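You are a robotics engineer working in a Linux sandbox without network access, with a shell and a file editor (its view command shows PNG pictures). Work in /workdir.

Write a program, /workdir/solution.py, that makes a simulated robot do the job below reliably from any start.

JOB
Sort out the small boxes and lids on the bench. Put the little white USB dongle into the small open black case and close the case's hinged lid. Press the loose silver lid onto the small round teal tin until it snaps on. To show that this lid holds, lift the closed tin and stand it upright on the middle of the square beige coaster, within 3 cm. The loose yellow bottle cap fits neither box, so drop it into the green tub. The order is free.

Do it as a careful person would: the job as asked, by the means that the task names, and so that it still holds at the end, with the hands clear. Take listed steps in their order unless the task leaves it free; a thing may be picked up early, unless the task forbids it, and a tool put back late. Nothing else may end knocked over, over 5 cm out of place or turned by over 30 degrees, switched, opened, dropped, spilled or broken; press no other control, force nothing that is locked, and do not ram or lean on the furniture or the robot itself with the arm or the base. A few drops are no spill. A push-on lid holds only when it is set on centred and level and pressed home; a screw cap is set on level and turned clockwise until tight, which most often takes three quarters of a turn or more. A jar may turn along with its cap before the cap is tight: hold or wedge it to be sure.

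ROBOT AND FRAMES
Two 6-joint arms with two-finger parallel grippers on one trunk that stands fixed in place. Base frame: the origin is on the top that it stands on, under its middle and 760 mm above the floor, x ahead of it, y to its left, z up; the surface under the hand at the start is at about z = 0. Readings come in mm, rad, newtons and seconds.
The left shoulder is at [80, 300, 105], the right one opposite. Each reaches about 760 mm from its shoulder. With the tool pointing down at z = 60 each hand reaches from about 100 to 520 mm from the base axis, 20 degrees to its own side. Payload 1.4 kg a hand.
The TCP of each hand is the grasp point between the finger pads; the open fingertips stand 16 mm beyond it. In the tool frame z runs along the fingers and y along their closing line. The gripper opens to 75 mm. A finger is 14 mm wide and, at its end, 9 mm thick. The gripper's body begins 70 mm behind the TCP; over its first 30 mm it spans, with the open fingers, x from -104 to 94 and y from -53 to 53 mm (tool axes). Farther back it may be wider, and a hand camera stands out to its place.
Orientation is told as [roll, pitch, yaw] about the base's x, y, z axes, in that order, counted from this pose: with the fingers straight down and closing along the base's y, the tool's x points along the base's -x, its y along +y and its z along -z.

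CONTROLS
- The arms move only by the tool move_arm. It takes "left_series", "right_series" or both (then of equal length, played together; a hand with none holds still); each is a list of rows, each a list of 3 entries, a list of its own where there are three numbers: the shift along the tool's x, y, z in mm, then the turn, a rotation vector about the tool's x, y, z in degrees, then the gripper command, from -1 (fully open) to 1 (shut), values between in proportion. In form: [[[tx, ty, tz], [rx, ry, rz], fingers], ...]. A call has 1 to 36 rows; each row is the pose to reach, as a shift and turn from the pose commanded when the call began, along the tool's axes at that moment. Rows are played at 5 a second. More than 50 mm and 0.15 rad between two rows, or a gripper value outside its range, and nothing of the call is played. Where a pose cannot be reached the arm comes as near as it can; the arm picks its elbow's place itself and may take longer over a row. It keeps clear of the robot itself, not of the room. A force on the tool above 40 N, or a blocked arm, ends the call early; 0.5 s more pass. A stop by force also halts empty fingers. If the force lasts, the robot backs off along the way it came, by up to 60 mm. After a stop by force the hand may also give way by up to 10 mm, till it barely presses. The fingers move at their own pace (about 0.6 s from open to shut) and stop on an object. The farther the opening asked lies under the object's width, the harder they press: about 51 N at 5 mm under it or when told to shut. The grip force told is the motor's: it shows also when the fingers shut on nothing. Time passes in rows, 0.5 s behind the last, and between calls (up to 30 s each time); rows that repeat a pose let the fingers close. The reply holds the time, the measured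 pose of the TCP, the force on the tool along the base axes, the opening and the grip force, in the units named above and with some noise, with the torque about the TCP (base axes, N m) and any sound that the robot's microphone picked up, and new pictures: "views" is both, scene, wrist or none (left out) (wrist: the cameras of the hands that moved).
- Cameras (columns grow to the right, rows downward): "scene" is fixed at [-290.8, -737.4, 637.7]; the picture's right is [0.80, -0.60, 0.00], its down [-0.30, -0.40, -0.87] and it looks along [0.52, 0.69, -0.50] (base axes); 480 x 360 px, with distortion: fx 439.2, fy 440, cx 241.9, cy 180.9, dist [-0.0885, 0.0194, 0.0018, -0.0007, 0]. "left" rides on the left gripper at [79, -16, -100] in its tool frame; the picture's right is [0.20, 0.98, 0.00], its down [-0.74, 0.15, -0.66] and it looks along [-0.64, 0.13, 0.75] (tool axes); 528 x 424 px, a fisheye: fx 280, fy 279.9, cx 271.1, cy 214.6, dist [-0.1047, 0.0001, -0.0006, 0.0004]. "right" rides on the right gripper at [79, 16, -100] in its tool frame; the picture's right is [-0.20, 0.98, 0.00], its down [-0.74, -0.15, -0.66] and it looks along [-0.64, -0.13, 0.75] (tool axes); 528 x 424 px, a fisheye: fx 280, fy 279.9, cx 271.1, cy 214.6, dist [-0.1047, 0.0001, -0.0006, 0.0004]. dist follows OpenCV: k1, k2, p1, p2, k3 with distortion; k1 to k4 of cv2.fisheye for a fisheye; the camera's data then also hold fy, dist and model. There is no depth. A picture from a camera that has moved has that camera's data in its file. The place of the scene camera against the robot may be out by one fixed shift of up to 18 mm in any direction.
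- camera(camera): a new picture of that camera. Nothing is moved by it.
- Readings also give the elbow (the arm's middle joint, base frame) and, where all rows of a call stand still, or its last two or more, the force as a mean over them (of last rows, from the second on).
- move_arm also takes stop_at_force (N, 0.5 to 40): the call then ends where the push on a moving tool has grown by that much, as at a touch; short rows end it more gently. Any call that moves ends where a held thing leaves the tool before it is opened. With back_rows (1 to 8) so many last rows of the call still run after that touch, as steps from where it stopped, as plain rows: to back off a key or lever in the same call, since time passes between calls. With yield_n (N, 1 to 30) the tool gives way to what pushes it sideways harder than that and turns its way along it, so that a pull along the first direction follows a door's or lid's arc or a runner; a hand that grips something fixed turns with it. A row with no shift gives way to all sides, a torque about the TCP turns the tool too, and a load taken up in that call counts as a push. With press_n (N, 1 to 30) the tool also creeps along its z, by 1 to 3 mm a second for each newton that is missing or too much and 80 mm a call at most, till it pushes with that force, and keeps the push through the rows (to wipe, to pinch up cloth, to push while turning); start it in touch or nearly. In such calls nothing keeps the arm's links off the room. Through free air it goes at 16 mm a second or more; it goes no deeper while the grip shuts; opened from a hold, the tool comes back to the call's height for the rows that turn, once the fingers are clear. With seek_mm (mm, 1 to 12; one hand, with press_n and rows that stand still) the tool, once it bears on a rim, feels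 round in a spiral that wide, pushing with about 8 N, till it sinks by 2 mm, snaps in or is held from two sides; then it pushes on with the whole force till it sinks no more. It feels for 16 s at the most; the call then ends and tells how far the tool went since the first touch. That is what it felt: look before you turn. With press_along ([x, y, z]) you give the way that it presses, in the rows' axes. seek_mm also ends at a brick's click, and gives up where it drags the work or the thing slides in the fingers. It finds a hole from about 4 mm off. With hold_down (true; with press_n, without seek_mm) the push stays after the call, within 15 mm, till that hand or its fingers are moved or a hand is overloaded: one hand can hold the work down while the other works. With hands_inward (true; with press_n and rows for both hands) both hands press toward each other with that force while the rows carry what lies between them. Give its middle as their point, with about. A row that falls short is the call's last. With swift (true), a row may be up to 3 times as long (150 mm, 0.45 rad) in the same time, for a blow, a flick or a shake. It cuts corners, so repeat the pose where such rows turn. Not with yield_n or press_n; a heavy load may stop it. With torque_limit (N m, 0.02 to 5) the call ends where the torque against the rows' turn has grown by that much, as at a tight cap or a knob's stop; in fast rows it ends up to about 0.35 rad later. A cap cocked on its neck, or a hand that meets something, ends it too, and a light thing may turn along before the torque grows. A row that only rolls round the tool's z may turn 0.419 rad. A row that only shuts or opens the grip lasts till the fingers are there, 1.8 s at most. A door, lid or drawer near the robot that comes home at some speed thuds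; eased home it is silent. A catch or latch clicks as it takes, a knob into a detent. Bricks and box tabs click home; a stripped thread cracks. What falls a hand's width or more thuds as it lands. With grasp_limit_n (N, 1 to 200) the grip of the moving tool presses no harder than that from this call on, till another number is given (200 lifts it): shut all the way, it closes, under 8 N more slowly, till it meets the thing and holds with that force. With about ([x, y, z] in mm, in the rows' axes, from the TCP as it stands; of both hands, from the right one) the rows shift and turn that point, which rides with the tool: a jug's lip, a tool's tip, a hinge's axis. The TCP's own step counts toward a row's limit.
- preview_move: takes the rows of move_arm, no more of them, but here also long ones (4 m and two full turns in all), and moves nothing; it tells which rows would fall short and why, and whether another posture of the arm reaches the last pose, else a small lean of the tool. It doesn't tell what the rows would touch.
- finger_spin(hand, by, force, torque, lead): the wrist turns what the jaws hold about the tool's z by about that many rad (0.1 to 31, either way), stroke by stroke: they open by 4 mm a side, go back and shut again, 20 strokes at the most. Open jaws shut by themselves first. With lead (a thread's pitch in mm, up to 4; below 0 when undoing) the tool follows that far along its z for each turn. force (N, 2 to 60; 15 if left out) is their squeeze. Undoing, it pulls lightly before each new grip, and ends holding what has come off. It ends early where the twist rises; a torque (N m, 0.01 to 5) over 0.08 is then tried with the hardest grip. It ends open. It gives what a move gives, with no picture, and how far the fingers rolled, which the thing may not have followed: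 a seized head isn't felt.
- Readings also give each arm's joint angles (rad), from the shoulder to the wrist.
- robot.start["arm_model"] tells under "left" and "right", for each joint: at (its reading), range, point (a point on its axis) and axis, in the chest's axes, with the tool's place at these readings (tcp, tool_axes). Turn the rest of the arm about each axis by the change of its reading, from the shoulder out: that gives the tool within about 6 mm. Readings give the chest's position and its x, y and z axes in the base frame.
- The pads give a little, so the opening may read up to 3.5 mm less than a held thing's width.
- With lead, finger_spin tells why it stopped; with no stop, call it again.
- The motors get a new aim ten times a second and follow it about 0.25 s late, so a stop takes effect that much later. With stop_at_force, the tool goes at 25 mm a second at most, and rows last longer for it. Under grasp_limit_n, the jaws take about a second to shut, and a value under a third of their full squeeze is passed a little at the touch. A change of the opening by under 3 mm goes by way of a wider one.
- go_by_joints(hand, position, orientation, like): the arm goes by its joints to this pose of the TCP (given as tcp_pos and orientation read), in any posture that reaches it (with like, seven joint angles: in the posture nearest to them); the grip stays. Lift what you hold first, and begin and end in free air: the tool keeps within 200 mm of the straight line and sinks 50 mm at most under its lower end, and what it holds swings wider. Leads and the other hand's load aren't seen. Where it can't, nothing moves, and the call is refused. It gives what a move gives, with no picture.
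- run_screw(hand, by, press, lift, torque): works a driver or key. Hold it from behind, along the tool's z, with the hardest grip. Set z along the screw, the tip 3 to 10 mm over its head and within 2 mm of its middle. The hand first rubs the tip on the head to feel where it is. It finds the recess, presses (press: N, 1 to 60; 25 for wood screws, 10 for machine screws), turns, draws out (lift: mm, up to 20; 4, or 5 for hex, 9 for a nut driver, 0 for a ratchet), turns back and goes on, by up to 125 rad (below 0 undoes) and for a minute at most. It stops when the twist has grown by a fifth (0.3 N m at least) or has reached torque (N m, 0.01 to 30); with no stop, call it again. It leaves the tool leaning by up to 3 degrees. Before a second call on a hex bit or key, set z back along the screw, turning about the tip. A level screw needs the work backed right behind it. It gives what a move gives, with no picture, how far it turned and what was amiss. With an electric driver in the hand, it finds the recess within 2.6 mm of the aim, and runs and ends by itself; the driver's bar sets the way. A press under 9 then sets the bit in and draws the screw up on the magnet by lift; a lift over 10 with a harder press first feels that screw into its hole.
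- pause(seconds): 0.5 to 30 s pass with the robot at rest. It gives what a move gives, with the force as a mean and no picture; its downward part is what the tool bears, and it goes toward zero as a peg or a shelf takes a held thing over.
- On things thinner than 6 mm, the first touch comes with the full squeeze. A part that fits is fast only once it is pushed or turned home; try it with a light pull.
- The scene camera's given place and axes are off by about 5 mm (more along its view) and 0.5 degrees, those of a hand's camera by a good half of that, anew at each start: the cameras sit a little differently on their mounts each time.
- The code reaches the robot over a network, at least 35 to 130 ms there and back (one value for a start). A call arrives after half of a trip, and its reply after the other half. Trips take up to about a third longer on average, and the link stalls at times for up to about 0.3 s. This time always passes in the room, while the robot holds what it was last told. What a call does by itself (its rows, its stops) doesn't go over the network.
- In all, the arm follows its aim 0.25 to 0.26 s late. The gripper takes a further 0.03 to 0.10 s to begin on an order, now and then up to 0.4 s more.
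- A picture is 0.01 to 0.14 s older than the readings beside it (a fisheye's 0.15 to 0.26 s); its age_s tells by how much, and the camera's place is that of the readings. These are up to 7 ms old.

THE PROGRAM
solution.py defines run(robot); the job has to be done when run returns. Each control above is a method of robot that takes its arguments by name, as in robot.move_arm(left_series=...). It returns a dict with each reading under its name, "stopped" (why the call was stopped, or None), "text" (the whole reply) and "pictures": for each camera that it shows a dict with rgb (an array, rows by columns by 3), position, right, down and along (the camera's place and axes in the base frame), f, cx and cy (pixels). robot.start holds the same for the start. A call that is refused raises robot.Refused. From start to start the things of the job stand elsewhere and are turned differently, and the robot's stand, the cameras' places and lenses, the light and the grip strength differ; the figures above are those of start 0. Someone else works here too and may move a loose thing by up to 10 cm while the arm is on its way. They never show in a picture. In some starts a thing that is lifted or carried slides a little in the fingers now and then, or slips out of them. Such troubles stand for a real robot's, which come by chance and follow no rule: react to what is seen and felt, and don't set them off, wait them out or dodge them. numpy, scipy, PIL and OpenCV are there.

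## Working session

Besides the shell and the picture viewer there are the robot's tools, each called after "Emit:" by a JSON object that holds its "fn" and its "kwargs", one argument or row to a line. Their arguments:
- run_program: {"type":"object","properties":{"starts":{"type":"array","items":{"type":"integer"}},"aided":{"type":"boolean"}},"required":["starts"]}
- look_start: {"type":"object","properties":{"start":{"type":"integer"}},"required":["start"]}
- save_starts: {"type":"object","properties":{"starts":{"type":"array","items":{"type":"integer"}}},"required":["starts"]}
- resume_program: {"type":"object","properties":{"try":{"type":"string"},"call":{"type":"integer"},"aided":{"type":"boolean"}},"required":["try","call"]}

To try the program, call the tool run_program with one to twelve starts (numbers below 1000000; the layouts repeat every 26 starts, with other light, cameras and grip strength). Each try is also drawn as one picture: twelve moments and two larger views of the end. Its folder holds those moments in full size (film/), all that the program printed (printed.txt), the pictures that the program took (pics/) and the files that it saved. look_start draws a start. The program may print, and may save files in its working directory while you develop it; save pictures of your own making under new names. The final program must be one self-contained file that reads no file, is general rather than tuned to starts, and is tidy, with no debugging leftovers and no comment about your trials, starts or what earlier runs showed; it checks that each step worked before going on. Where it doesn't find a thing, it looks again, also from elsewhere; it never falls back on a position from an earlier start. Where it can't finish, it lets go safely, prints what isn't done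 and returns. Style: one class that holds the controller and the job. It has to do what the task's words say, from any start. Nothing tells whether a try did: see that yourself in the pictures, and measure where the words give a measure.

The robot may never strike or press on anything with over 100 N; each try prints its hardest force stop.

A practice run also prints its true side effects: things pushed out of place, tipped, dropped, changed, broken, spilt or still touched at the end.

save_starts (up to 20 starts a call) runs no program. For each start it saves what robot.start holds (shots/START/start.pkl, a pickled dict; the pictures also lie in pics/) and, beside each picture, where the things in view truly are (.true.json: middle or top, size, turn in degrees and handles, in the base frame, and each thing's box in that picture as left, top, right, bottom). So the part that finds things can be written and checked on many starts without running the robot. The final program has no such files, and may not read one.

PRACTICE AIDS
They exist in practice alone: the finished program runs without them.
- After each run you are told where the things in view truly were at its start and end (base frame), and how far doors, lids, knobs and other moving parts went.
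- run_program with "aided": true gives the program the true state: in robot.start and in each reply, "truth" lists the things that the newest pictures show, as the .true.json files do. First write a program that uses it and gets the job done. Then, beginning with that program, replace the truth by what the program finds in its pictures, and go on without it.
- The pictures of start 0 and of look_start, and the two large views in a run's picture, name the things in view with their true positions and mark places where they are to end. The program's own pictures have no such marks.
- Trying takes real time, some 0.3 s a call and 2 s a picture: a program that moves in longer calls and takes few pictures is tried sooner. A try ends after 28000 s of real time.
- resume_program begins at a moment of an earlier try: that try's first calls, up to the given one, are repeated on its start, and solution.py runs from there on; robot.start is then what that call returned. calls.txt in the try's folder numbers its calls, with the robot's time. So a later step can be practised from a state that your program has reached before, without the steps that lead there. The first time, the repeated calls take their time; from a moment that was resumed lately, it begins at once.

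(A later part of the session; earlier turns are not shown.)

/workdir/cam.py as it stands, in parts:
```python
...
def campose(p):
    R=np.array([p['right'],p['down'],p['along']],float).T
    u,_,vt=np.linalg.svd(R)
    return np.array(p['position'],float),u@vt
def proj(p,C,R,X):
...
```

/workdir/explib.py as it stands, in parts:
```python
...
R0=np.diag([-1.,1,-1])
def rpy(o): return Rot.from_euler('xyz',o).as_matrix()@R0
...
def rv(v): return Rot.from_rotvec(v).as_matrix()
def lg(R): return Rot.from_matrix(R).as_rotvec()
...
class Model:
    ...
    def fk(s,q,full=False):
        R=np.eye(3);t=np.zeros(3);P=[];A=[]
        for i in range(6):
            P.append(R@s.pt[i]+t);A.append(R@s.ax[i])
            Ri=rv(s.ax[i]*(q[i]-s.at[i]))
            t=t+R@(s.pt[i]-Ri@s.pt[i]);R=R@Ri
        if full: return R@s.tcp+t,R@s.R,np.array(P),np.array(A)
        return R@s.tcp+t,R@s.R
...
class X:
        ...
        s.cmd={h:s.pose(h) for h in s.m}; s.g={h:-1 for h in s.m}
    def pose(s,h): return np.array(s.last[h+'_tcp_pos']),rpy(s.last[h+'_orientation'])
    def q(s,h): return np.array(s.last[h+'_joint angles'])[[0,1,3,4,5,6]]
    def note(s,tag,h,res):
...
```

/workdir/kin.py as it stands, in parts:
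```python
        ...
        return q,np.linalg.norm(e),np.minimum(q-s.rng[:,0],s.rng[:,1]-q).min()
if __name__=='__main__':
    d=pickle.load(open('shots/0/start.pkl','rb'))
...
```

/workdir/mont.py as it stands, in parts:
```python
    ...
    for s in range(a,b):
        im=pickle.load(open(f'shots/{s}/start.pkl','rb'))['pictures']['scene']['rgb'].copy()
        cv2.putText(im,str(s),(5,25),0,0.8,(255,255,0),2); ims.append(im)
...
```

Emit:
{"fn": "run_program", "kwargs": {
  "starts": [0,7,9,20],
  "aided": true
}}

```text
start 0: the program ran to its end; ended at 92 s after 42 calls; force stops 0; side effects: none; picture: runs/005_start0/film.png
truly, at the start (base frame, mm): usb dongle middle [292.0, 107.0, 4.0], turned -172.0 degrees; charging case middle [422.0, 204.0, 15.0], turned 34.0 degrees; charging case lid middle [400.0, 237.0, 58.0], turned to 100.0 degrees (shut 0.0, open 100.0); string cleaner tin middle [101.0, -110.0, 39.0], turned -66.0 degrees; stone coaster middle [285.0, -80.0, 6.0], turned -74.0 degrees; lid middle [250.0, -260.0, 7.0], turned 0.0 degrees; dead cell tub middle [321.0, -380.0, 35.0], turned 151.0 degrees; tin lid middle [350.0, -180.0, 6.0], turned 0.0 degrees; headphones middle [270.0, 480.0, 37.0], turned 80.0 degrees; pen pot middle [380.0, 640.0, 49.0], turned 0.0 degrees
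truly, at the end (base frame, mm): usb dongle middle [292.0, 107.0, 4.0], turned -172.0 degrees; charging case middle [422.0, 204.0, 15.0], turned 34.0 degrees; charging case lid middle [400.0, 237.0, 58.0], turned to 100.0 degrees (shut 0.0, open 100.0); string cleaner tin middle [101.0, -110.0, 39.0], turned -66.0 degrees; stone coaster middle [285.0, -80.0, 6.0], turned -74.0 degrees; lid middle [250.0, -260.0, 7.0], turned 0.0 degrees; dead cell tub middle [321.0, -380.0, 35.0], turned 151.0 degrees; tin lid middle [350.0, -180.0, 6.0], turned 0.0 degrees; headphones middle [270.0, 480.0, 37.0], turned 80.0 degrees; pen pot middle [380.0, 640.0, 49.0], turned 0.0 degrees; marker pen middle [50.0, 580.0, 9.0], turned 70.0 degrees
truly, parts that move: charging case lid turns from 0 (shut) to 100 (open) degrees: 100 at the start, 100 to 100 on the way, 100 at the end
1.2 149. ] err [-2.1  1.2 -1. ] [-0.17  0.29  0.4 ] F [1.7, -0.5, 1.1] gap 75.0 0.1 None
view left t 50.0 p [231.1 201.7 151.6] err [-2.11  1.7   1.6 ] [-0.29 -0.16  0.38] F [1.9, -1.5, 0.5] gap 75.0 0.1 None
view left t 51.7 p [159.  129.3 150.3] err [-1.    2.51  0.3 ] [-0.02  0.26  0.18] F [0.1, -0.2, 0.4] gap 75.0 0.1 None
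view left t 53.1 p [221.   73.3 150.1] err [0.4  2.66 0.1 ] [-0.43 -0.09 -0.29] F [-1.4, 2.9, -2.2] gap 75.0 0.0 None
view left t 54.9 p [321.3 150.1 148.7] err [ 1.49  0.1  -1.3 ] [ 0.05 -0.36 -0.37] F [-3.1, 1.2, -2.0] gap 75.0 0.1 None
view left t 57.4 p [319.9 151.5 148.5] err [ 0.09  1.5  -1.5 ] [0.26 0.16 0.42] F [3.2, -1.7, 0.6] gap 75.0 0.1 None
view left t 59.4 p [319.2 151.6 148.7] err [-0.61  1.6  -1.3 ] [0.28 0.03 0.19] F [1.8, -0.9, 1.4] gap 75.0 0.0 None
view left t 64.0 p [319.6 150.1 149.6] err [-0.21  0.1  -0.4 ] [-0.14 -0.29 -0.52] F [-1.5, 1.4, -1.0] gap 75.0 0.1 None
view left t 66.0 p [319.4 150.7 149.4] err [-0.41  0.7  -0.6 ] [ 0.    0.   -0.18] F [2.7, -1.1, 1.7] gap 75.0 0.0 None
view left t 69.8 p [321.5  39.7 126.2] err [-0.13  1.33  1.2 ] [-0.45 -0.12  0.37] F [0.3, -0.4, 0.9] gap 75.0 0.1 None
unreachable [356.98   3.02 125.  ] 2.543867738627735e-05 -0.03530321541522463
unreachable [356.98   3.02 125.  ] 0.0029513738589196123 -0.06682114521547833
view left t 72.4 p [339.  196.9 140.3] err [-2.91 -0.49  0.3 ] [-0.02  0.31  0.41] F [0.9, -1.1, 0.5] gap 75.0 0.1 None
view left t 77.7 p [341.6 197.2 139.1] err [-0.31 -0.19 -0.9 ] [ 0.51  0.05 -0.11] F [-0.6, -0.9, -0.6] gap 75.0 0.2 None
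view left t 81.1 p [294.4 213.3 198.8] err [-0.52 -1.19 -1.2 ] [-0.14  0.24  0.38] F [1.3, -0.3, 1.2] gap 75.0 0.0 None
view left t 82.9 p [248.7 230.1 129. ] err [ 0.76 -1.5  -1.  ] [-0.43 -0.36  0.05] F [0.8, -0.9, 1.4] gap 75.0 0.1 None
view left t 84.7 p [288.8 107.1 139.2] err [-3.2  0.1 -0.8] [-0.06  0.2   0.28] F [-2.3, 1.1, -0.7] gap 75.0 0.0 None
view left t 85.8 p [289.4 107.4  98.6] err [-2.6  0.4 -1.4] [-0.06  0.2   0.28] F [1.2, -1.0, 0.8] gap 75.0 0.2 None
view left t 87.0 p [290.3 107.4  69.7] err [-1.7  0.4 -0.3] [-0.06  0.2   0.28] F [-0.1, -0.3, 2.0] gap 75.0 0.0 None
view left t 88.2 p [292.6 106.   44.5] err [ 0.6 -1.  -0.5] [-0.13  0.11  0.28] F [-0.4, 0.4, 1.6] gap 75.0 0.1 None
view left t 89.8 p [290.8 106.7 138. ] err [-1.2 -0.3 -2. ] [ 0.01  0.29 -0.12] F [0.8, -0.1, -0.8] gap 75.0 0.0 None
m left t 91.8 p [310.3 301.8 145.6] err [0.3 1.8 0.6] [ 0.29  0.11 -0.17] F [2.1, -0.1, 1.1] gap 75.0 0.1 None

start 7: the program ran to its end; ended at 94 s after 42 calls; force stops 0; side effects: none; picture: runs/005_start7/film.png
truly, at the start (base frame, mm): usb dongle middle [217.0, 69.0, 4.0], turned 158.0 degrees; charging case middle [394.0, 141.0, 15.0], turned 179.0 degrees; charging case lid middle [393.0, 102.0, 58.0], turned to 100.0 degrees (shut 0.0, open 100.0); string cleaner tin middle [185.0, -106.0, 39.0], turned -132.0 degrees; stone coaster middle [383.0, -82.0, 6.0], turned 136.0 degrees; lid middle [250.0, -310.0, 7.0], turned 0.0 degrees; dead cell tub middle [238.0, -428.0, 35.0], turned 133.0 degrees; tin lid middle [350.0, -230.0, 6.0], turned 0.0 degrees; headphones middle [270.0, 430.0, 37.0], turned 80.0 degrees; pen pot middle [380.0, 590.0, 49.0], turned 0.0 degrees; marker pen middle [50.0, 530.0, 9.0],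 turned 70.0 degrees
truly, at the end (base frame, mm): usb dongle middle [217.0, 69.0, 4.0], turned 158.0 degrees; charging case middle [394.0, 141.0, 15.0], turned 179.0 degrees; charging case lid middle [393.0, 102.0, 58.0], turned to 100.0 degrees (shut 0.0, open 100.0); string cleaner tin middle [185.0, -106.0, 39.0], turned -132.0 degrees; stone coaster middle [383.0, -82.0, 6.0], turned 136.0 degrees; lid middle [250.0, -310.0, 7.0], turned 0.0 degrees; dead cell tub middle [238.0, -428.0, 35.0], turned 133.0 degrees; tin lid middle [350.0, -230.0, 6.0], turned 0.0 degrees; headphones middle [270.0, 430.0, 37.0], turned 80.0 degrees; marker pen middle [50.0, 530.0, 9.0], turned 70.0 degrees
truly, parts that move: charging case lid turns from 0 (shut) to 100 (open) degrees: 100 at the start, 100 to 100 on the way, 100 at the end
 299.5 149.6] err [-0.9 -0.5 -0.4] [ 0.11 -0.11 -0.29] F [1.5, 0.5, 0.6] gap 75.0 0.1 None
view left t 50.2 p [233.1 200.1 151.1] err [-0.11  0.1   1.1 ] [-0.26  0.02 -0.31] F [-1.4, 1.0, -1.2] gap 75.0 0.1 None
view left t 52.0 p [159.5 128.4 150.5] err [-0.5   1.61  0.5 ] [ 0.01  0.21 -0.22] F [-0.8, 2.7, -0.9] gap 75.0 0.0 None
view left t 53.5 p [221.1  70.9 150.6] err [0.5  0.26 0.6 ] [-0.3  -0.07  0.17] F [-1.8, 2.5, -1.2] gap 75.0 0.1 None
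view left t 55.4 p [319.9 148.9 150.5] err [ 0.09 -1.1   0.5 ] [0.06 0.1  0.21] F [-2.3, 1.6, -1.1] gap 75.0 0.1 None
view left t 57.8 p [319.6 149.3 149.8] err [-0.21 -0.7  -0.2 ] [0.11 0.02 0.3 ] F [2.6, -1.8, 0.6] gap 75.0 0.0 None
view left t 59.9 p [319.7 150.4 150.3] err [-0.11  0.4   0.3 ] [0.06 0.1  0.37] F [0.1, 0.1, -0.3] gap 75.0 0.0 None
view left t 64.5 p [319.2 149.3 150.8] err [-0.61 -0.7   0.8 ] [-0.07 -0.15 -0.46] F [-2.2, 1.8, -2.4] gap 75.0 0.0 None
view left t 66.6 p [319.3 150.4 149.4] err [-0.51  0.4  -0.6 ] [ 0.06  0.1  -0.3 ] F [3.3, -2.1, 1.7] gap 75.0 0.1 None
view left t 70.5 p [321.4  38.4 125.3] err [-0.23  0.03  0.3 ] [-0.36 -0.2   0.48] F [-2.3, 1.2, 0.5] gap 75.0 0.0 None
unreachable [356.98   3.02 125.  ] 2.4982766923596748e-05 -0.034344968523985386
unreachable [356.98   3.02 125.  ] 0.002957920558970347 -0.06695985912405455
view left t 73.1 p [341.9 196.2 138.9] err [-0.01 -1.19 -1.1 ] [-0.1   0.53  0.22] F [2.1, -1.6, 0.4] gap 75.0 0.1 None
view left t 78.3 p [341.7 198.1 140.4] err [-0.21  0.71  0.4 ] [-0.03 -0.18 -0.53] F [1.2, -0.3, 1.0] gap 75.0 0.0 None
view left t 81.8 p [293.3 214.4 200.7] err [-1.62 -0.09  0.7 ] [-0.05  0.33  0.29] F [1.6, -1.8, 1.2] gap 75.0 0.0 None
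view left t 83.6 p [248.3 231.3 131.2] err [ 0.36 -0.3   1.2 ] [ 0.11 -0.19  0.26] F [-0.9, -0.4, 0.6] gap 75.0 0.1 None
view left t 85.6 p [216.9  69.3 142.2] err [-0.1  0.3  2.2] [-0.22  0.12  0.28] F [-1.4, 3.0, -1.3] gap 75.0 0.0 None
view left t 86.9 p [217.9  68.1 102.4] err [ 0.9 -0.9  2.4] [-0.22  0.12  0.28] F [0.1, -0.4, 0.8] gap 75.0 0.2 None
view left t 88.1 p [217.4  68.5  72.1] err [ 0.4 -0.5  2.1] [-0.1   0.14  0.22] F [0.3, 0.2, 0.5] gap 75.0 0.0 None
view left t 89.3 p [216.7  69.1  47.5] err [-0.3  0.1  2.5] [-0.19  0.08  0.22] F [0.2, -1.0, 2.1] gap 75.0 0.1 None
view left t 91.1 p [217.5  67.5 138.3] err [ 0.5 -1.5 -1.7] [-0.    0.21 -0.01] F [-0.1, -0.6, -1.4] gap 75.0 0.0 None
m left t 93.5 p [309.9 299.5 145.2] err [-0.1 -0.5  0.2] [0.11 0.   0.17] F [2.4, -0.1, 1.2] gap 75.0 0.0 None

start 9: the program ran to its end; ended at 96 s after 42 calls; force stops 0; side effects: none; picture: runs/005_start9/film.png
truly, at the start (base frame, mm): usb dongle middle [235.0, 54.0, 4.0], turned -112.0 degrees; charging case middle [367.0, 300.0, 15.0], turned -157.0 degrees; charging case lid middle [382.0, 264.0, 58.0], turned to 100.0 degrees (shut 0.0, open 100.0); string cleaner tin middle [233.0, -123.0, 39.0], turned -151.0 degrees; stone coaster middle [389.0, -6.0, 6.0], turned -90.0 degrees; lid middle [250.0, -210.0, 7.0], turned 0.0 degrees; dead cell tub middle [318.0, -324.0, 35.0], turned 26.0 degrees; tin lid middle [350.0, -130.0, 6.0], turned 0.0 degrees; headphones middle [270.0, 530.0, 37.0], turned 80.0 degrees; pen pot middle [380.0, 690.0, 49.0], turned 0.0 degrees
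truly, at the end (base frame, mm): usb dongle middle [235.0, 54.0, 4.0], turned -112.0 degrees; charging case middle [367.0, 300.0, 15.0], turned -157.0 degrees; charging case lid middle [382.0, 264.0, 58.0], turned to 100.0 degrees (shut 0.0, open 100.0); string cleaner tin middle [233.0, -123.0, 39.0], turned -151.0 degrees; stone coaster middle [389.0, -6.0, 6.0], turned -90.0 degrees; lid middle [250.0, -210.0, 7.0], turned 0.0 degrees; dead cell tub middle [318.0, -324.0, 35.0], turned 26.0 degrees; tin lid middle [350.0, -130.0, 6.0], turned 0.0 degrees; headphones middle [270.0, 530.0, 37.0], turned 80.0 degrees
truly, parts that move: charging case lid turns from 0 (shut) to 100 (open) degrees: 100 at the start, 100 to 100 on the way, 100 at the end
[258.5 300.2 150.3] err [-1.5  0.2  0.3] [-0.11  0.52  0.  ] F [2.6, -0.7, 1.0] gap 75.1 0.0 None
view left t 52.0 p [233.9 200.4 151.8] err [0.69 0.4  1.8 ] [-0.09  0.19  0.21] F [-0.5, 0.0, -1.6] gap 75.1 0.1 None
view left t 53.9 p [160.9 128.4 149.8] err [ 0.9   1.61 -0.2 ] [-0.14  0.25  0.3 ] F [-1.1, 0.2, 0.4] gap 75.1 0.0 None
view left t 55.4 p [223.   71.2 150. ] err [2.4  0.56 0.  ] [-0.23 -0.16 -0.  ] F [-1.5, 2.9, -2.8] gap 75.1 0.1 None
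view left t 57.2 p [320.9 149.9 147.6] err [ 1.09 -0.1  -2.4 ] [ 0.04 -0.16 -0.08] F [2.4, -1.2, 2.1] gap 75.1 0.1 None
view left t 59.7 p [319.9 149.6 150.4] err [ 0.09 -0.4   0.4 ] [ 0.13 -0.09  0.19] F [1.8, 0.1, 0.4] gap 75.1 0.0 None
view left t 61.8 p [319.6 150.3 149. ] err [-0.21  0.3  -1.  ] [ 0.1  -0.06  0.19] F [2.6, -1.3, 1.6] gap 75.1 0.1 None
view left t 66.5 p [319.3 150.6 149.4] err [-0.51  0.6  -0.6 ] [-0.05 -0.2  -0.41] F [1.6, -0.3, 1.7] gap 75.1 0.1 None
view left t 68.6 p [320.  150.9 150.4] err [0.19 0.9  0.4 ] [ 0.09  0.15 -0.18] F [2.8, -1.3, 0.8] gap 75.1 0.1 None
view left t 72.4 p [321.8  37.2 125.4] err [ 0.17 -1.17  0.4 ] [-0.08  0.08  0.31] F [-4.5, 5.1, -2.4] gap 75.1 0.0 None
unreachable [356.98   3.02 125.  ] 2.517656258588853e-05 -0.03482061617808219
unreachable [356.98   3.02 125.  ] 0.002956283492619094 -0.06700744069941056
view left t 75.1 p [342.  195.6 138.7] err [ 0.09 -1.79 -1.3 ] [-0.15  0.22  0.19] F [2.4, -3.0, 1.4] gap 75.1 0.0 None
view left t 80.4 p [341.1 197.5 138.2] err [-0.81  0.11 -1.8 ] [ 0.08 -0.   -0.22] F [2.1, 0.0, 0.5] gap 75.1 0.0 None
view left t 83.9 p [293.9 213.2 200. ] err [-1.02 -1.29  0.  ] [-0.17  0.31  0.14] F [1.6, -1.1, 1.9] gap 75.1 0.0 None
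view left t 85.9 p [250.2 229.7 129.7] err [ 2.26 -1.9  -0.3 ] [-0.29 -0.29  0.15] F [0.0, -1.0, 1.2] gap 75.1 0.0 None
view left t 88.0 p [234.1  57.1 139.5] err [-0.9  3.1 -0.5] [-0.13  0.19  0.26] F [-2.2, 3.0, -1.5] gap 75.1 0.0 None
view left t 89.2 p [234.8  56.3  98.5] err [-0.2  2.3 -1.5] [-0.04  0.25  0.26] F [-0.6, 0.1, 1.0] gap 75.1 0.0 None
view left t 90.5 p [236.2  58.1  70.8] err [1.2 4.1 0.8] [-0.13  0.19  0.37] F [-0.1, 0.1, 1.1] gap 75.1 0.1 None
view left t 91.8 p [236.2  56.2  46. ] err [1.2 2.2 1. ] [-0.1   0.14  0.2 ] F [-1.1, 0.5, 1.7] gap 75.1 0.0 None
view left t 93.4 p [236.6  51.9 139.2] err [ 1.6 -2.1 -0.8] [ 0.1   0.35 -0.14] F [1.0, -0.6, -1.5] gap 75.1 0.1 None
m left t 96.0 p [308.6 301.2 142.9] err [-1.4  1.2 -2.1] [ 0.4   0.11 -0.23] F [1.1, 0.1, -1.6] gap 75.1 0.1 None

start 20: the program ran to its end; ended at 91 s after 42 calls; force stops 0; side effects: none; picture: runs/005_start20/film.png
truly, at the start (base frame, mm): usb dongle middle [284.0, 113.0, 4.0], turned -4.0 degrees; charging case middle [280.0, 180.0, 15.0], turned -47.0 degrees; charging case lid middle [309.0, 207.0, 58.0], turned to 100.0 degrees (shut 0.0, open 100.0); string cleaner tin middle [209.0, -163.0, 39.0], turned 26.0 degrees; stone coaster middle [347.0, 3.0, 6.0], turned 81.0 degrees; lid middle [250.0, -310.0, 7.0], turned 0.0 degrees; dead cell tub middle [398.0, -347.0, 35.0], turned -11.0 degrees; tin lid middle [350.0, -230.0, 6.0], turned 0.0 degrees; headphones middle [270.0, 430.0, 37.0], turned 80.0 degrees; pen pot middle [380.0, 590.0, 49.0], turned 0.0 degrees
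truly, at the end (base frame, mm): usb dongle middle [284.0, 113.0, 4.0], turned -4.0 degrees; charging case middle [280.0, 180.0, 15.0], turned -47.0 degrees; charging case lid middle [309.0, 207.0, 58.0], turned to 100.0 degrees (shut 0.0, open 100.0); string cleaner tin middle [209.0, -163.0, 39.0], turned 26.0 degrees; stone coaster middle [347.0, 3.0, 6.0], turned 81.0 degrees; lid middle [250.0, -310.0, 7.0], turned 0.0 degrees; dead cell tub middle [398.0, -348.0, 35.0], turned -10.0 degrees; tin lid middle [350.0, -230.0, 6.0], turned 0.0 degrees; headphones middle [270.0, 430.0, 37.0], turned 80.0 degrees
truly, parts that move: charging case lid turns from 0 (shut) to 100 (open) degrees: 100 at the start, 100 to 100 on the way, 100 at the end
50.4] err [ 0.1 -0.7  0.4] [-0.11 -0.11  0.29] F [2.3, 0.0, 0.4] gap 75.1 0.2 None
view left t 49.5 p [232.7 200.6 150.5] err [-0.51  0.6   0.5 ] [-0.28 -0.03 -0.31] F [-0.5, -0.1, -1.1] gap 75.1 0.1 None
view left t 51.3 p [160.  127.2 148.3] err [-0.    0.41 -1.7 ] [ 0.16  0.29 -0.22] F [-0.9, 1.8, -1.5] gap 75.1 0.2 None
view left t 52.6 p [222.3  70.8 149.7] err [ 1.7   0.16 -0.3 ] [-0.09 -0.07  0.28] F [-1.7, 2.8, -1.7] gap 75.1 0.0 None
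view left t 54.4 p [321.7 151.8 149.4] err [ 1.89  1.8  -0.6 ] [-0.1  -0.4   0.09] F [-1.5, 1.2, -0.6] gap 75.1 0.0 None
view left t 56.9 p [319.7 149.6 149.6] err [-0.11 -0.4  -0.4 ] [0.25 0.22 0.59] F [3.1, -1.8, 1.6] gap 75.1 0.1 None
view left t 58.8 p [319.1 149.5 149.4] err [-0.71 -0.5  -0.6 ] [0.16 0.04 0.31] F [2.0, -2.4, 2.6] gap 75.1 0.1 None
view left t 63.5 p [318.9 149.6 150.1] err [-0.91 -0.4   0.1 ] [ 0.04 -0.29 -0.29] F [-3.6, 1.4, -1.9] gap 75.1 0.1 None
view left t 65.5 p [319.  149.5 149.2] err [-0.81 -0.5  -0.8 ] [ 0.19  0.09 -0.3 ] F [-1.6, -0.1, -1.1] gap 75.1 0.1 None
view left t 69.3 p [320.1  37.1 125.6] err [-1.53 -1.27  0.6 ] [-0.16 -0.    0.42] F [-0.3, 0.6, -0.7] gap 75.1 0.0 None
unreachable [356.98   3.02 125.  ] 2.510907558510822e-05 -0.03463252622200663
unreachable [356.98   3.02 125.  ] 0.0029620052686420316 -0.0671056259237055
view left t 71.9 p [340.8 195.5 138.3] err [-1.11 -1.89 -1.7 ] [-0.25  0.34  0.52] F [1.8, -2.1, 0.4] gap 75.1 0.1 None
view left t 77.1 p [341.6 198.8 138.8] err [-0.31  1.41 -1.2 ] [ 0.18 -0.06 -0.28] F [1.3, -0.5, 0.6] gap 75.1 0.1 None
view left t 80.5 p [294.1 215.  198.7] err [-0.82  0.51 -1.3 ] [-0.09  0.22  0.23] F [-1.4, 0.5, -1.4] gap 75.1 0.1 None
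view left t 82.3 p [247.3 232.  128.8] err [-0.64  0.4  -1.2 ] [ 0.13 -0.14 -0.03] F [-1.7, 0.0, 0.1] gap 75.1 0.1 None
view left t 83.9 p [281.9 114.5 138.2] err [-2.1  1.5 -1.8] [ 0.    0.   -0.14] F [-3.0, 1.7, -0.6] gap 75.1 0.1 None
view left t 85.0 p [283.3 114.1 100.1] err [-0.7  1.1  0.1] [ 0.    0.   -0.02] F [-0.4, 0.7, 1.6] gap 75.1 0.1 None
view left t 86.2 p [282.8 113.7  69.5] err [-1.2  0.7 -0.5] [ 0.11  0.13 -0.02] F [0.8, -0.4, -0.1] gap 75.1 0.0 None
view left t 87.4 p [283.3 112.8  45.5] err [-0.7 -0.2  0.5] [ 0.07  0.09 -0.02] F [0.0, -0.3, 1.8] gap 75.1 0.1 None
view left t 89.0 p [284.4 113.2 138.6] err [ 0.4  0.2 -1.4] [ 0.15  0.18 -0.14] F [0.1, -0.2, -2.5] gap 75.1 0.0 None
m left t 91.0 p [310.1 301.2 145.2] err [0.1 1.2 0.2] [ 0.23 -0.23  0.29] F [2.7, 1.0, 0.9] gap 75.1 0.0 None
```

```bash
cd /workdir; ls runs; grep -h -A3 "SHORT\|unreach" runs/00[5-8]*/printed.txt | cut -c1-200 | head -30
```

```text
002_start1
004_start0
005_start0
005_start20
005_start7
005_start9
unreachable [356.98  -3.02 125.  ] 2.527466897566026e-05 -0.03478615111154615
unreachable [356.98  -3.02 125.  ] 0.0029376777638021735 -0.0661878088820993
view right t 26.7 p [ 339.7 -197.8  136.9] err [-2.21 -0.41 -3.1 ] [ 0.15  0.22 -0.47] F [2.3, 2.4, 1.2] gap 75.0 0.1 None
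view right t 32.0 p [ 341.4 -198.1  139.7] err [-0.51 -0.71 -0.3 ] [-0.33 -0.03  0.56] F [-1.1, -0.8, -0.8] gap 75.0 0.0 None
view right t 35.4 p [ 292.6 -214.3  199.9] err [-2.32  0.19 -0.1 ] [ 0.19  0.26 -0.31] F [1.6, 0.5, 1.5] gap 75.0 0.1 None
--
unreachable [356.98   3.02 125.  ] 2.543867738627735e-05 -0.03530321541522463
unreachable [356.98   3.02 125.  ] 0.0029513738589196123 -0.06682114521547833
view left t 72.4 p [339.  196.9 140.3] err [-2.91 -0.49  0.3 ] [-0.02  0.31  0.41] F [0.9, -1.1, 0.5] gap 75.0 0.1 None
view left t 77.7 p [341.6 197.2 139.1] err [-0.31 -0.19 -0.9 ] [ 0.51  0.05 -0.11] F [-0.6, -0.9, -0.6] gap 75.0 0.2 None
view left t 81.1 p [294.4 213.3 198.8] err [-0.52 -1.19 -1.2 ] [-0.14  0.24  0.38] F [1.3, -0.3, 1.2] gap 75.0 0.0 None
--
unreachable [356.98  -3.02 125.  ] 2.5229475817147766e-05 -0.0349680343321106
unreachable [356.98  -3.02 125.  ] 0.0029566742378150865 -0.06701037435257806
view right t 26.7 p [ 340.1 -197.9  139.8] err [-1.81 -0.51 -0.2 ] [-0.1   0.39 -0.4 ] F [1.6, 2.1, 1.5] gap 75.0 0.0 None
view right t 31.9 p [ 340.8 -198.   138.2] err [-1.11 -0.61 -1.8 ] [-0.33 -0.03  0.44] F [2.1, -0.3, -0.4] gap 75.0 0.1 None
view right t 35.3 p [ 293.6 -214.6  199.5] err [-1.32 -0.11 -0.5 ] [ 0.22  0.51 -0.44] F [0.0, 0.0, -0.5] gap 75.0 0.1 None
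--
unreachable [356.98   3.02 125.  ] 2.510907558510822e-05 -0.03463252622200663
unreachable [356.98   3.02 125.  ] 0.0029620052686420316 -0.0671056259237055
view left t 71.9 p [340.8 195.5 138.3] err [-1.11 -1.89 -1.7 ] [-0.25  0.34  0.52] F [1.8, -2.1, 0.4] gap 75.1 0.1 None
view left t 77.1 p [341.6 198.8 138.8] err [-0.31  1.41 -1.2 ] [ 0.18 -0.06 -0.28] F [1.3, -0.5, 0.6] gap 75.1 0.1 None
view left t 80.5 p [294.1 215.  198.7] err [-0.82  0.51 -1.3 ] [-0.09  0.22  0.23] F [-1.4, 0.5, -1.4] gap 75.1 0.1 None
--
unreachable [356.98  -3.02 125.  ] 2.5104725937682974e-05 -0.034859977308949075
unreachable [356.98  -3.02 125.  ] 0.0029611858384093015 -0.06712419337484965
view right t 27.1 p [ 340.8 -197.5  138. ] err [-1.11 -0.11 -2.  ] [-0.06  0.51 -0.45] F [0.0, 1.7, -1.8] gap 75.0 0.1 None
view right t 32.4 p [ 341.  -198.   139.2] err [-0.91 -0.61 -0.8 ] [-0.26  0.07  0.41] F [-1.2, 0.5, -1.0] gap 75.0 0.0 None
view right t 35.8 p [ 293.5 -215.2  199.6] err [-1.42 -0.71 -0.4 ] [ 0.1   0.35 -0.1 ] F [1.4, 1.8, 1.3] gap 75.0 0.0 None
--
```

```bash
cd /workdir; cat > ba0.py <<'E'
import pickle,sys,time,numpy as np,cv2
from cam import *
from explib import Model,rpy,rv,lg
np.set_printoptions(precision=2,suppress=True,linewidth=200)
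RES=1.5; X0,X1,Y0,Y1=-60,500,-640,640
def gripmask(h):
    m=np.ones((424,528),np.uint8)
    cv2.circle(m,(271,215),1,1,1)
    yy,xx=np.mgrid[:424,:528]; m[np.hypot(xx-271,yy-215)>262]=0
    if h=='right': P=[(198,182),(212,200),(230,320),(350,330),(335,160),(352,158),(465,280),(425,424),(105,424),(105,320)]
    else: P=[(195,145),(215,160),(192,325),(322,310),(332,180),(352,172),(450,320),(440,424),(110,424),(78,270)]
    cv2.fillPoly(m,[np.array(P)],0); m[:3]=0
    return m
def tex(v):
    p=v['p']; g=v['g']
    xs=np.arange(X0,X1,RES);ys=np.arange(Y0,Y1,RES)
    X=np.stack(list(np.meshgrid(xs,ys,indexing='ij'))+[np.zeros((len(xs),len(ys)))],-1)
    u=proj(p,v['C'],v['R'],X).astype(np.float32)
    o=cv2.remap(g,u[...,0],u[...,1],cv2.INTER_LINEAR)
    m=cv2.remap(v['m'],u[...,0],u[...,1],cv2.INTER_NEAREST)
    d=np.linalg.norm(X-v['C'],axis=-1)
    m[d*d/v['C'][2]/280>2.6]=0
    m[X[...,0]>465]=0
    m=m.astype(np.float32)
    def nb(s): return cv2.GaussianBlur(o*m,(0,0),s)/(cv2.GaussianBlur(m,(0,0),s)+1e-3)
    v['tex']=(nb(1.0)-nb(5))*m; v['tm']=m; v['CR']=(v['C'].copy(),v['R'].copy())
def mkview(h,r):
    p=r['pictures'][h]; C,R=campose(p)
    rgb=p['rgb'].astype(np.float32); gray=rgb.mean(2); m=gripmask(h)
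    s=cv2.GaussianBlur(rgb,(0,0),1.5); med=np.median(gray[:180][m[:180]>0])
    chroma=s/(s.sum(2,keepdims=True)+10); c0=np.median(chroma[:180][m[:180]>0],0)
    bad=((np.linalg.norm(chroma-c0,axis=2)>0.09)|(s.mean(2)>135)).astype(np.uint8)
    m[cv2.dilate(bad,np.ones((7,7)))>0]=0
    return dict(h=h,p=p,C=C,R=R,C0=C,R0=R,g=np.log(gray+8),m=m,q=np.array(r[h+'_joint angles'])[[0,1,3,4,5,6]],tp=np.array(r[h+'_tcp_pos']),tR=rpy(r[h+'_orientation']),r=r)
def match(a,b,S,H=14,step=20):
    both=cv2.blur(a['tm']*b['tm'],(2*H+1,2*H+1)); out=[]
    for i in range(H+S,both.shape[0]-H-S,step):
        for j in range(H+S,both.shape[1]-H-S,step):
            if both[i,j]<0.85: continue
            c=cv2.matchTemplate(b['tex'][i-H-S:i+H+S+1,j-H-S:j+H+S+1],a['tex'][i-H:i+H+1,j-H:j+H+1],cv2.TM_CCOEFF_NORMED)
            k,l=np.unravel_index(c.argmax(),c.shape)
            if c[k,l]<0.6 or min(k,l)==0 or max(k,l)==2*S: continue
            dk=0.5*(c[k-1,l]-c[k+1,l])/(c[k-1,l]+c[k+1,l]-2*c[k,l]);dl=0.5*(c[k,l-1]-c[k,l+1])/(c[k,l-1]+c[k,l+1]-2*c[k,l])
            out.append((i,j,i+k-S+dk,j+l-S+dl,c[k,l]))
    if len(out)<6: return None
    o=np.array(out)
    A=np.c_[X0+o[:,0]*RES,Y0+o[:,1]*RES,0*o[:,0]];B=np.c_[X0+o[:,2]*RES,Y0+o[:,3]*RES,0*o[:,0]]
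    Hm,inl=cv2.findHomography(A[:,:2],B[:,:2],cv2.RANSAC,2.0)
    if Hm is None or inl.sum()<8: return None
    inl=inl[:,0]>0
    def loc(v,X):
        d=(X-v['CR'][0])@v['CR'][1]; return d/np.linalg.norm(d,axis=1)[:,None]
    return loc(a,A[inl]),loc(b,B[inl]),len(o)
def ground(C,R,d):
    w=d@R.T; return C[:2]-w[:,:2]*(C[2]/w[:,2])[:,None]
def solve(V,M,sp=8,sr=0.05):
    n=len(V)
    for it in range(6):
        Hh=np.zeros((6*n,6*n));g=np.zeros(6*n);res=[]
        for (i,j),(da,db,_) in M.items():
            def f(x):
                Ca=V[i]['C']+x[:3];Ra=rv(x[3:6])@V[i]['R'];Cb=V[j]['C']+x[6:9];Rb=rv(x[9:])@V[j]['R']
                return ((ground(Ca,Ra,da)-ground(Cb,Rb,db))*480/(Ca[2]+Cb[2])).ravel()
            r=f(np.zeros(12));J=np.array([(f(np.eye(12)[k]*1e-5)-r)/1e-5 for k in range(12)]).T
            e=np.linalg.norm(r.reshape(-1,2),axis=1);res.append(e)
            w=np.repeat(1/(1+(e/(0.8 if it>1 else 20))**2),2)/0.7**2
            idx=np.r_[6*i:6*i+6,6*j:6*j+6]
            Hh[np.ix_(idx,idx)]+=J.T@(J*w[:,None]);g[idx]+=J.T@(w*r)
        for i,v in enumerate(V):
            arm=v['R']@v['R0'].T@(v['tp']-v['C0'])
            r=np.r_[(v['C']+arm-v['tp'])/sp,lg(v['R']@v['R0'].T)/sr]
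            J=np.zeros((6,6));J[:3,:3]=np.eye(3)/sp;J[:3,3:]=np.cross(np.eye(3),arm).T/sp;J[3:,3:]=np.eye(3)/sr
            Hh[6*i:6*i+6,6*i:6*i+6]+=J.T@J;g[6*i:6*i+6]+=J.T@r
        dx=-np.linalg.solve(Hh,g).reshape(-1,6)
        for v,d in zip(V,dx): v['C']=v['C']+d[:3];v['R']=rv(d[3:])@v['R']
    res=np.concatenate(res);print('n',len(res),'median res',np.median(res),np.percentile(res,90))
if __name__=='__main__':
  for run in sys.argv[1:]:
    L=pickle.load(open(f'runs/{run}/log.pkl','rb'))
    V=[mkview(list(r['pictures'])[0],r) for t,r in L if t=='view']
    for S in (24,10,3):
        t=time.time()
        for v in V: tex(v)
        M={}
        for i,a in enumerate(V):
            ov=np.array([(a['tm']*b['tm']).sum() if j!=i else 0 for j,b in enumerate(V)])
            cand=list(np.argsort(-ov)[:5])+[j for j in np.argsort(-ov) if V[j]['h']!=a['h']][:2]
            for j in cand:
                if (j,i) in M or (i,j) in M: continue
                m=match(a,V[j],S)
                if m is not None: M[i,j]=m
        print(len(M),'pairs',time.time()-t); solve(V,M)
    for i,v in enumerate(V):
        D=v['R']@v['R0'].T
        v['n']=sum(len(m[0]) for k,m in M.items() if i in k)
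        if len(sys.argv)==2: print(i,v['h'][0],v['tp'],v['q'],'dTCP',v['C']+D@(v['tp']-v['C0'])-v['tp'],'rot',np.degrees(lg(D)),v['n'])
    pickle.dump(([{k:x for k,x in v.items() if k not in('tex','tm','g','m')} for v in V],M,L[0][1]),open(f'runs/{run}/ba.pkl','wb'))
E
python3 ba0.py 005_start0
```

```text
144 pairs 5.314755916595459
n 5664 median res 0.43148290079760687 1.1936887141096506
184 pairs 21.872318267822266
n 7031 median res 0.37983604719479575 1.232070021085715
184 pairs 17.32843518257141
n 7206 median res 0.34675735872910374 1.1740306523545891
0 r [ 254.3 -299.   150.5] [ 0.   -0.12  1.84  1.43  1.57  0.  ] dTCP [-6.46 -0.63 -2.34] rot [-1.72  1.03  2.84] 164
1 r [ 233.7 -197.2  151.1] [ 0.53 -0.1   1.81  1.43  1.57  0.01] dTCP [-1.73 -5.05 -2.41] rot [-2.37 -0.13  2.84] 546
2 r [ 158.6 -126.3  150.3] [ 1.05 -0.1   1.82  1.42  1.57  0.01] dTCP [ 4.2  -5.88 -3.11] rot [-2.38 -1.43  3.06] 264
3 r [220.6 -67.7 153.7] [0.96 0.21 1.48 1.45 1.57 0.  ] dTCP [ 2.58 -6.62 -3.69] rot [-2.35 -1.34  3.09] 569
4 r [ 319.3 -148.5  150. ] [0.53 0.28 1.41 1.45 1.57 0.  ] dTCP [-2.6  -5.28 -2.76] rot [-2.4  -0.14  2.95] 560
5 r [ 320.9 -150.2  150. ] [ 0.62  0.23  1.47  1.45  1.57 -0.76] dTCP [ 0.58 -5.9  -2.6 ] rot [-2.19 -0.01  2.87] 252
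6 r [ 319.9 -150.9  149.8] [ 0.67  0.12  1.59  1.43  1.57 -1.42] dTCP [ 1.69 -4.9  -2.7 ] rot [-2.14  0.22  2.89] 266
7 r [ 319.5 -150.4  150.9] [0.42 0.22 1.48 1.44 1.57 0.76] dTCP [-5.22 -2.73 -4.28] rot [-2.6   0.3   3.15] 211
8 r [ 318.6 -150.3  149.4] [0.38 0.12 1.6  1.42 1.57 1.42] dTCP [-5.32 -1.47 -5.62] rot [-2.74  0.86  3.15] 252
9 r [319.8 -38.6 125.8] [0.79 0.57 1.09 1.48 1.57 0.01] dTCP [-0.38 -7.7  -3.57] rot [-2.49 -0.76  2.96] 558
10 r [ 339.7 -197.8  136.9] [ 0.69  0.25  1.63  1.42  1.97 -1.01] dTCP [ 1.72 -0.6   0.65] rot [-2.42  0.93  3.24] 187
11 r [ 341.4 -198.1  139.7] [0.01 0.26 1.61 1.43 1.17 1.01] dTCP [-6.09  1.72 -5.75] rot [-1.66  0.18  3.22] 326
12 r [ 292.6 -214.3  199.9] [ 0.35 -0.2   1.7   1.29  1.57  0.01] dTCP [-4.94 -4.43 -5.85] rot [-3.05  0.18  2.08] 256
13 r [ 248.2 -232.5  130.1] [ 0.34  0.04  1.8   1.46  1.57 -0.  ] dTCP [-2.51 -2.37 -1.08] rot [-1.68  0.13  3.35] 272
14 r [ 347.5 -179.7  140. ] [0.4  0.32 1.39 1.43 1.57 0.  ] dTCP [-3.43 -4.83 -3.22] rot [-2.15  0.28  2.92] 324
15 r [ 347.6 -181.   100.3] [0.39 0.32 1.55 1.27 1.57 0.  ] dTCP [-4.65 -3.92 -2.13] rot [-2.28  0.38  3.14] 289
16 r [ 348.9 -178.4   72. ] [0.4  0.34 1.63 1.17 1.57 0.  ] dTCP [-4.07 -5.25 -1.83] rot [-2.32  0.38  2.87] 214
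17 r [ 348.4 -178.    48.8] [0.4  0.36 1.71 1.08 1.57 0.  ] dTCP [-3.91 -5.82 -1.15] rot [-2.36  0.46  2.9 ] 174
18 r [ 350.6 -176.8  140. ] [0.4  0.34 1.36 1.44 1.57 0.  ] dTCP [-3.88 -5.11 -3.51] rot [-2.18  0.32  2.89] 392
19 l [257.9 301.2 149. ] [-0.01 -0.11  1.83  1.42  1.57 -0.  ] dTCP [ 0.86 -5.66 -0.86] rot [-0.52  3.04 -1.  ] 289
20 l [231.1 201.7 151.6] [ 0.52 -0.12  1.83  1.43  1.57  0.  ] dTCP [ 2.99  3.98 -2.09] rot [ 1.49  2.72 -0.78] 722
21 l [159.  129.3 150.3] [ 1.04 -0.11  1.83  1.42  1.57 -0.  ] dTCP [ 7.67 11.17 -3.85] rot [ 3.12  1.54 -0.83] 445
22 l [221.   73.3 150.1] [ 0.95  0.19  1.52  1.43  1.57 -0.01] dTCP [ 5.91 10.03 -3.45] rot [ 2.91  1.8  -0.97] 575
23 l [321.3 150.1 148.7] [ 0.52  0.28  1.41  1.45  1.57 -0.01] dTCP [ 1.84  4.28 -1.58] rot [ 1.57  2.82 -0.89] 516
24 l [319.9 151.5 148.5] [ 0.62  0.23  1.48  1.44  1.57 -0.77] dTCP [ 3.17  4.44 -3.02] rot [ 1.99  2.91 -0.75] 305
25 l [319.2 151.6 148.7] [ 0.67  0.12  1.61  1.42  1.57 -1.42] dTCP [ 3.63  4.24 -4.16] rot [ 2.23  2.95 -0.71] 296
26 l [319.6 150.1 149.6] [0.42 0.22 1.48 1.44 1.57 0.76] dTCP [-1.85  1.23 -1.97] rot [ 1.54  2.59 -1.09] 405
27 l [319.4 150.7 149.4] [0.38 0.12 1.6  1.42 1.57 1.42] dTCP [-2.73 -0.4  -3.4 ] rot [ 1.56  2.83 -1.1 ] 397
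28 l [321.5  39.7 126.2] [0.78 0.57 1.09 1.48 1.57 0.  ] dTCP [ 2.66  8.55 -3.03] rot [ 2.58  2.35 -0.89] 444
29 l [339.  196.9 140.3] [ 0.7   0.26  1.61  1.44  1.97 -1.01] dTCP [ 5.36  1.36 -1.34] rot [ 2.08  2.8  -0.66] 330
30 l [341.6 197.2 139.1] [0.01 0.26 1.62 1.43 1.17 1.02] dTCP [ 0.14 -4.82  0.26] rot [ 0.07  2.47 -0.79] 464
31 l [294.4 213.3 198.8] [ 0.35 -0.19  1.7   1.29  1.57  0.01] dTCP [-0.75  0.79 -7.43] rot [ 1.15  3.22 -1.01] 291
32 l [248.7 230.1 129. ] [0.35 0.04 1.8  1.46 1.57 0.  ] dTCP [3.53 0.56 0.89] rot [ 0.78  2.62 -0.79] 315
33 l [288.8 107.1 139.2] [0.7  0.28 1.45 1.41 1.57 0.01] dTCP [ 2.27  6.98 -2.11] rot [ 2.16  2.53 -0.96] 762
34 l [289.4 107.4  98.6] [0.69 0.28 1.61 1.25 1.57 0.01] dTCP [ 2.22  7.28 -1.82] rot [ 2.17  2.5  -1.  ] 495
35 l [290.3 107.4  69.7] [0.69 0.29 1.71 1.14 1.57 0.  ] dTCP [ 1.84  7.64 -1.25] rot [ 2.16  2.54 -0.98] 409
36 l [292.6 106.   44.5] [0.69 0.33 1.77 1.05 1.57 0.  ] dTCP [ 2.16  7.84 -0.76] rot [ 2.16  2.66 -0.97] 274
37 l [290.8 106.7 138. ] [ 0.69  0.29  1.45  1.41  1.57 -0.  ] dTCP [ 3.51  7.27 -2.91] rot [ 2.19  2.54 -0.76] 602
```

```bash
cd /workdir; python3 ba0.py 005_start7 005_start9 005_start20 | grep median | tail -9; cat > fit0.py <<'E'
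import pickle,sys,numpy as np
from explib import *
from scipy.optimize import least_squares
for run in sys.argv[1:]:
    V,M,start=pickle.load(open(f'runs/{run}/ba.pkl','rb'))
    mod={h:Model(start['arm_model'][h],np.array([0,0,105.])) for h in('left','right')}
    e=np.array([np.r_[mod[v['h']].fk(v['q'])[0]-v['tp'],np.degrees(lg(mod[v['h']].fk(v['q'])[1]@v['tR'].T))] for v in V])
    print(run,'FK vs read',e.mean(0),e.std(0))
    for v in V:
        p,R,P,A=mod[v['h']].fk(v['q'],True)
        J=np.vstack([np.cross(A,v['C0']-P).T,A.T]); v['J']=J
        # gravity torque: point masses
        pts=[(P[1]+P[2])/2,P[2],(P[2]+P[3])/2,P[3],P[4],(P[5]+0.5*(p-P[5]))]; ms=[0.6,0.6,0.5,0.4,0.4,0.9]; lk=[1,1,2,2,3,5]
        v['tau']=np.array([sum(np.cross(x-P[j],[0,0,-9.81*m])@A[j] for x,m,l in zip(pts,ms,lk) if l>=j) for j in range(6)])/1000
    for name,use in [('off',(0,0)),('off+mount',(1,0)),('off+mount+sag',(1,1))]:
        def res(x,raw=False):
            out=[]
            Rg=rv([0,0,x[2]*.01])
            for v in V:
                t=x[4:22] if v['h']=='left' else x[22:40]
                dq=t[:6]*.01+use[1]*t[12:18]*v['tau']*.01
                m=mod[v['h']]; p0,Ra=m.fk(v['q']); p1,Rb=m.fk(v['q']+dq)
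                D=Rb@Ra.T
                C=p1+D@(v['C0']-p0)+use[0]*Rb@t[6:9]; R=D@v['R0']@rv(use[0]*t[9:12]*.01)
                Cm=Rg@v['C']*(1+x[3]*.01)+np.r_[x[:2],0]
                out.append(np.r_[Cm-C,np.degrees(lg(Rg@v['R']@R.T))])
            out=np.array(out)
            if raw: return out
            pr=np.r_[[20,20,5,5],np.tile(np.r_[[5]*6,[2]*3,[.4]*3,[.5]*6],2)]
            return np.r_[(out/[.7,.7,.7,.15,.15,.15]).ravel(),x/pr]
        s=least_squares(res,np.zeros(40));r=res(s.x,True)
        print(name,'rms',np.sqrt((r**2).mean(0)),'gauge',s.x[:4])
        if use[0]:
          for t in(s.x[4:22],s.x[22:]): print('    off deg',np.degrees(t[:6]*.01),'mount',t[6:9],np.degrees(t[9:12]*.01),'sag deg/Nm',np.degrees(t[12:]*.01))
    if len(sys.argv)==2:
        for v,e in zip(V,r): print(v['h'][0],v['q'],v['tau'],e,np.degrees(np.linalg.solve(v['J'],e*[1,1,1,.01745,.01745,.01745])))
E
python3 fit0.py 005_start0 005_start7 005_start9 005_start20
```

```text
n 6286 median res 0.5541971165442421 1.4890603938761915
n 7417 median res 0.41667001442986684 1.3418749941727421
n 7505 median res 0.3910610375339718 1.3095886382791155
n 7543 median res 0.42234942934455977 1.1640122649623545
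n 7709 median res 0.32790960948885434 1.1262183662534284
n 8007 median res 0.3353269035407278 1.1173331167550589
n 4974 median res 0.5280386208886456 1.4572233308273685
n 5031 median res 0.4394100296717635 1.440184148209997
n 5350 median res 0.4409932815414255 1.4029853620973245
005_start0 FK vs read [-0.    0.02  0.01  0.    0.02 -0.  ] [0.23 0.24 0.22 0.05 0.06 0.06]
off rms [1.51 1.53 0.75 0.2  0.26 0.13] gauge [-10.52  -1.76   2.3    0.79]
off+mount rms [0.74 0.52 0.65 0.18 0.18 0.12] gauge [-11.12  -2.13   2.33   1.66]
    off deg [-0.76  0.32  0.39  2.66  0.18 -0.38] mount [ 2.81  1.41 -2.09] [-0.09 -0.16 -0.19] sag deg/Nm [ 0. -0. -0. -0.  0.  0.]
    off deg [ 1.46  0.57 -0.22  1.11  1.93 -2.8 ] mount [ 4.26  1.23 -1.14] [-0.35 -0.05 -0.08] sag deg/Nm [0. 0. 0. 0. 0. 0.]
off+mount+sag rms [0.61 0.51 0.66 0.18 0.13 0.12] gauge [-11.48  -2.21   2.36   1.66]
    off deg [-0.74 -0.07 -0.65  2.63  0.18 -0.34] mount [ 2.76  1.39 -2.19] [-0.06 -0.16 -0.19] sag deg/Nm [0.   0.05 0.24 0.46 0.05 0.01]
    off deg [ 1.49  0.29 -1.09  1.1   1.93 -2.79] mount [ 4.22  1.23 -1.22] [-0.35 -0.05 -0.08] sag deg/Nm [ 0.    0.03  0.2   0.36 -0.04 -0.  ]
005_start7 FK vs read [-0.01  0.02 -0.01 -0.01  0.    0.01] [0.19 0.2  0.2  0.05 0.06 0.06]
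off rms [1.4  0.8  0.87 0.29 0.3  0.13] gauge [ 7.2   6.5  -5.69 -0.01]
off+mount rms [1.08 0.7  0.86 0.21 0.2  0.13] gauge [ 7.31  6.88 -5.81  0.  ]
    off deg [ 3.07  1.24 -1.81 -1.82  3.46 -5.93] mount [ 1.12 -0.19 -3.04] [-0.53  0.14  0.17] sag deg/Nm [-0.  0.  0. -0. -0. -0.]
    off deg [-1.85  0.4  -0.21  1.47  0.12  0.2 ] mount [-1.92  0.43  2.5 ] [-0.03  0.28  0.22] sag deg/Nm [0. 0. 0. 0. 0. 0.]
off+mount+sag rms [0.94 0.68 0.91 0.2  0.16 0.13] gauge [ 6.88  6.8  -5.77  0.02]
    off deg [ 3.11  0.68 -1.8  -1.78  3.47 -5.87] mount [ 0.97 -0.19 -2.84] [-0.49  0.14  0.17] sag deg/Nm [0.   0.07 0.01 0.36 0.08 0.  ]
    off deg [-1.82  0.01 -1.63  1.42  0.12  0.2 ] mount [-1.92  0.43  2.36] [0.03 0.28 0.21] sag deg/Nm [-0.    0.05  0.31  0.41  0.17  0.02]
005_start9 FK vs read [-0.05 -0.03 -0.   -0.    0.   -0.  ] [0.19 0.2  0.25 0.04 0.06 0.04]
off rms [1.08 1.1  0.9  0.3  0.21 0.13] gauge [ 0.92 -7.76  3.51 -0.09]
off+mount rms [0.75 0.48 0.69 0.25 0.19 0.13] gauge [ 1.21 -7.05  3.26 -0.11]
    off deg [ 0.14  0.52 -0.28  0.8   2.2   3.71] mount [ 2.02 -0.49 -0.19] [0.04 0.21 0.16] sag deg/Nm [ 0.  0. -0.  0.  0.  0.]
    off deg [-0.43  0.54  0.15 -0.25 -1.08 -3.89] mount [-2.57 -0.5   0.38] [0.25 0.17 0.12] sag deg/Nm [0. 0. 0. 0. 0. 0.]
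off+mount+sag rms [0.62 0.48 0.69 0.24 0.16 0.13] gauge [ 0.92 -7.09  3.26 -0.11]
    off deg [ 0.18  0.31 -0.86  0.83  2.2   3.74] mount [ 1.94 -0.5  -0.14] [0.03 0.21 0.16] sag deg/Nm [ 0.    0.03  0.13  0.4  -0.13  0.01]
    off deg [-0.42  0.27 -0.61 -0.24 -1.08 -3.87] mount [-2.68 -0.51  0.33] [0.2  0.18 0.13] sag deg/Nm [ 0.    0.03  0.18  0.4  -0.26 -0.  ]
005_start20 FK vs read [-0.   -0.01 -0.    0.01 -0.01 -0.  ] [0.22 0.17 0.16 0.04 0.06 0.05]
off rms [1.74 1.8  1.05 0.25 0.26 0.13] gauge [  4.87 -10.91   1.89  -0.73]
off+mount rms [0.71 0.58 0.77 0.25 0.21 0.11] gauge [  4.54 -10.59   1.56   0.22]
    off deg [ 1.22  0.33 -0.33 -2.98  1.26  2.03] mount [ 6.78  0.37 -5.39] [-0.09 -0.16 -0.21] sag deg/Nm [ 0. -0.  0.  0.  0.  0.]
    off deg [-0.9   0.19 -0.04 -0.83 -0.04 -4.49] mount [ 0.78  0.53 -0.67] [-0.01  0.02 -0.04] sag deg/Nm [0. 0. 0. 0. 0. 0.]
off+mount+sag rms [0.6  0.57 0.78 0.24 0.17 0.11] gauge [  4.2  -10.67   1.6    0.22]
    off deg [ 1.25 -0.09 -0.97 -2.97  1.27  2.09] mount [ 6.62  0.36 -5.39] [-0.11 -0.17 -0.22] sag deg/Nm [-0.    0.05  0.16  0.36 -0.22 -0.  ]
    off deg [-0.87 -0.09 -1.11 -0.85 -0.04 -4.48] mount [ 0.73  0.53 -0.74] [ 0.    0.02 -0.04] sag deg/Nm [ 0.    0.04  0.24  0.39 -0.03  0.01]
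```

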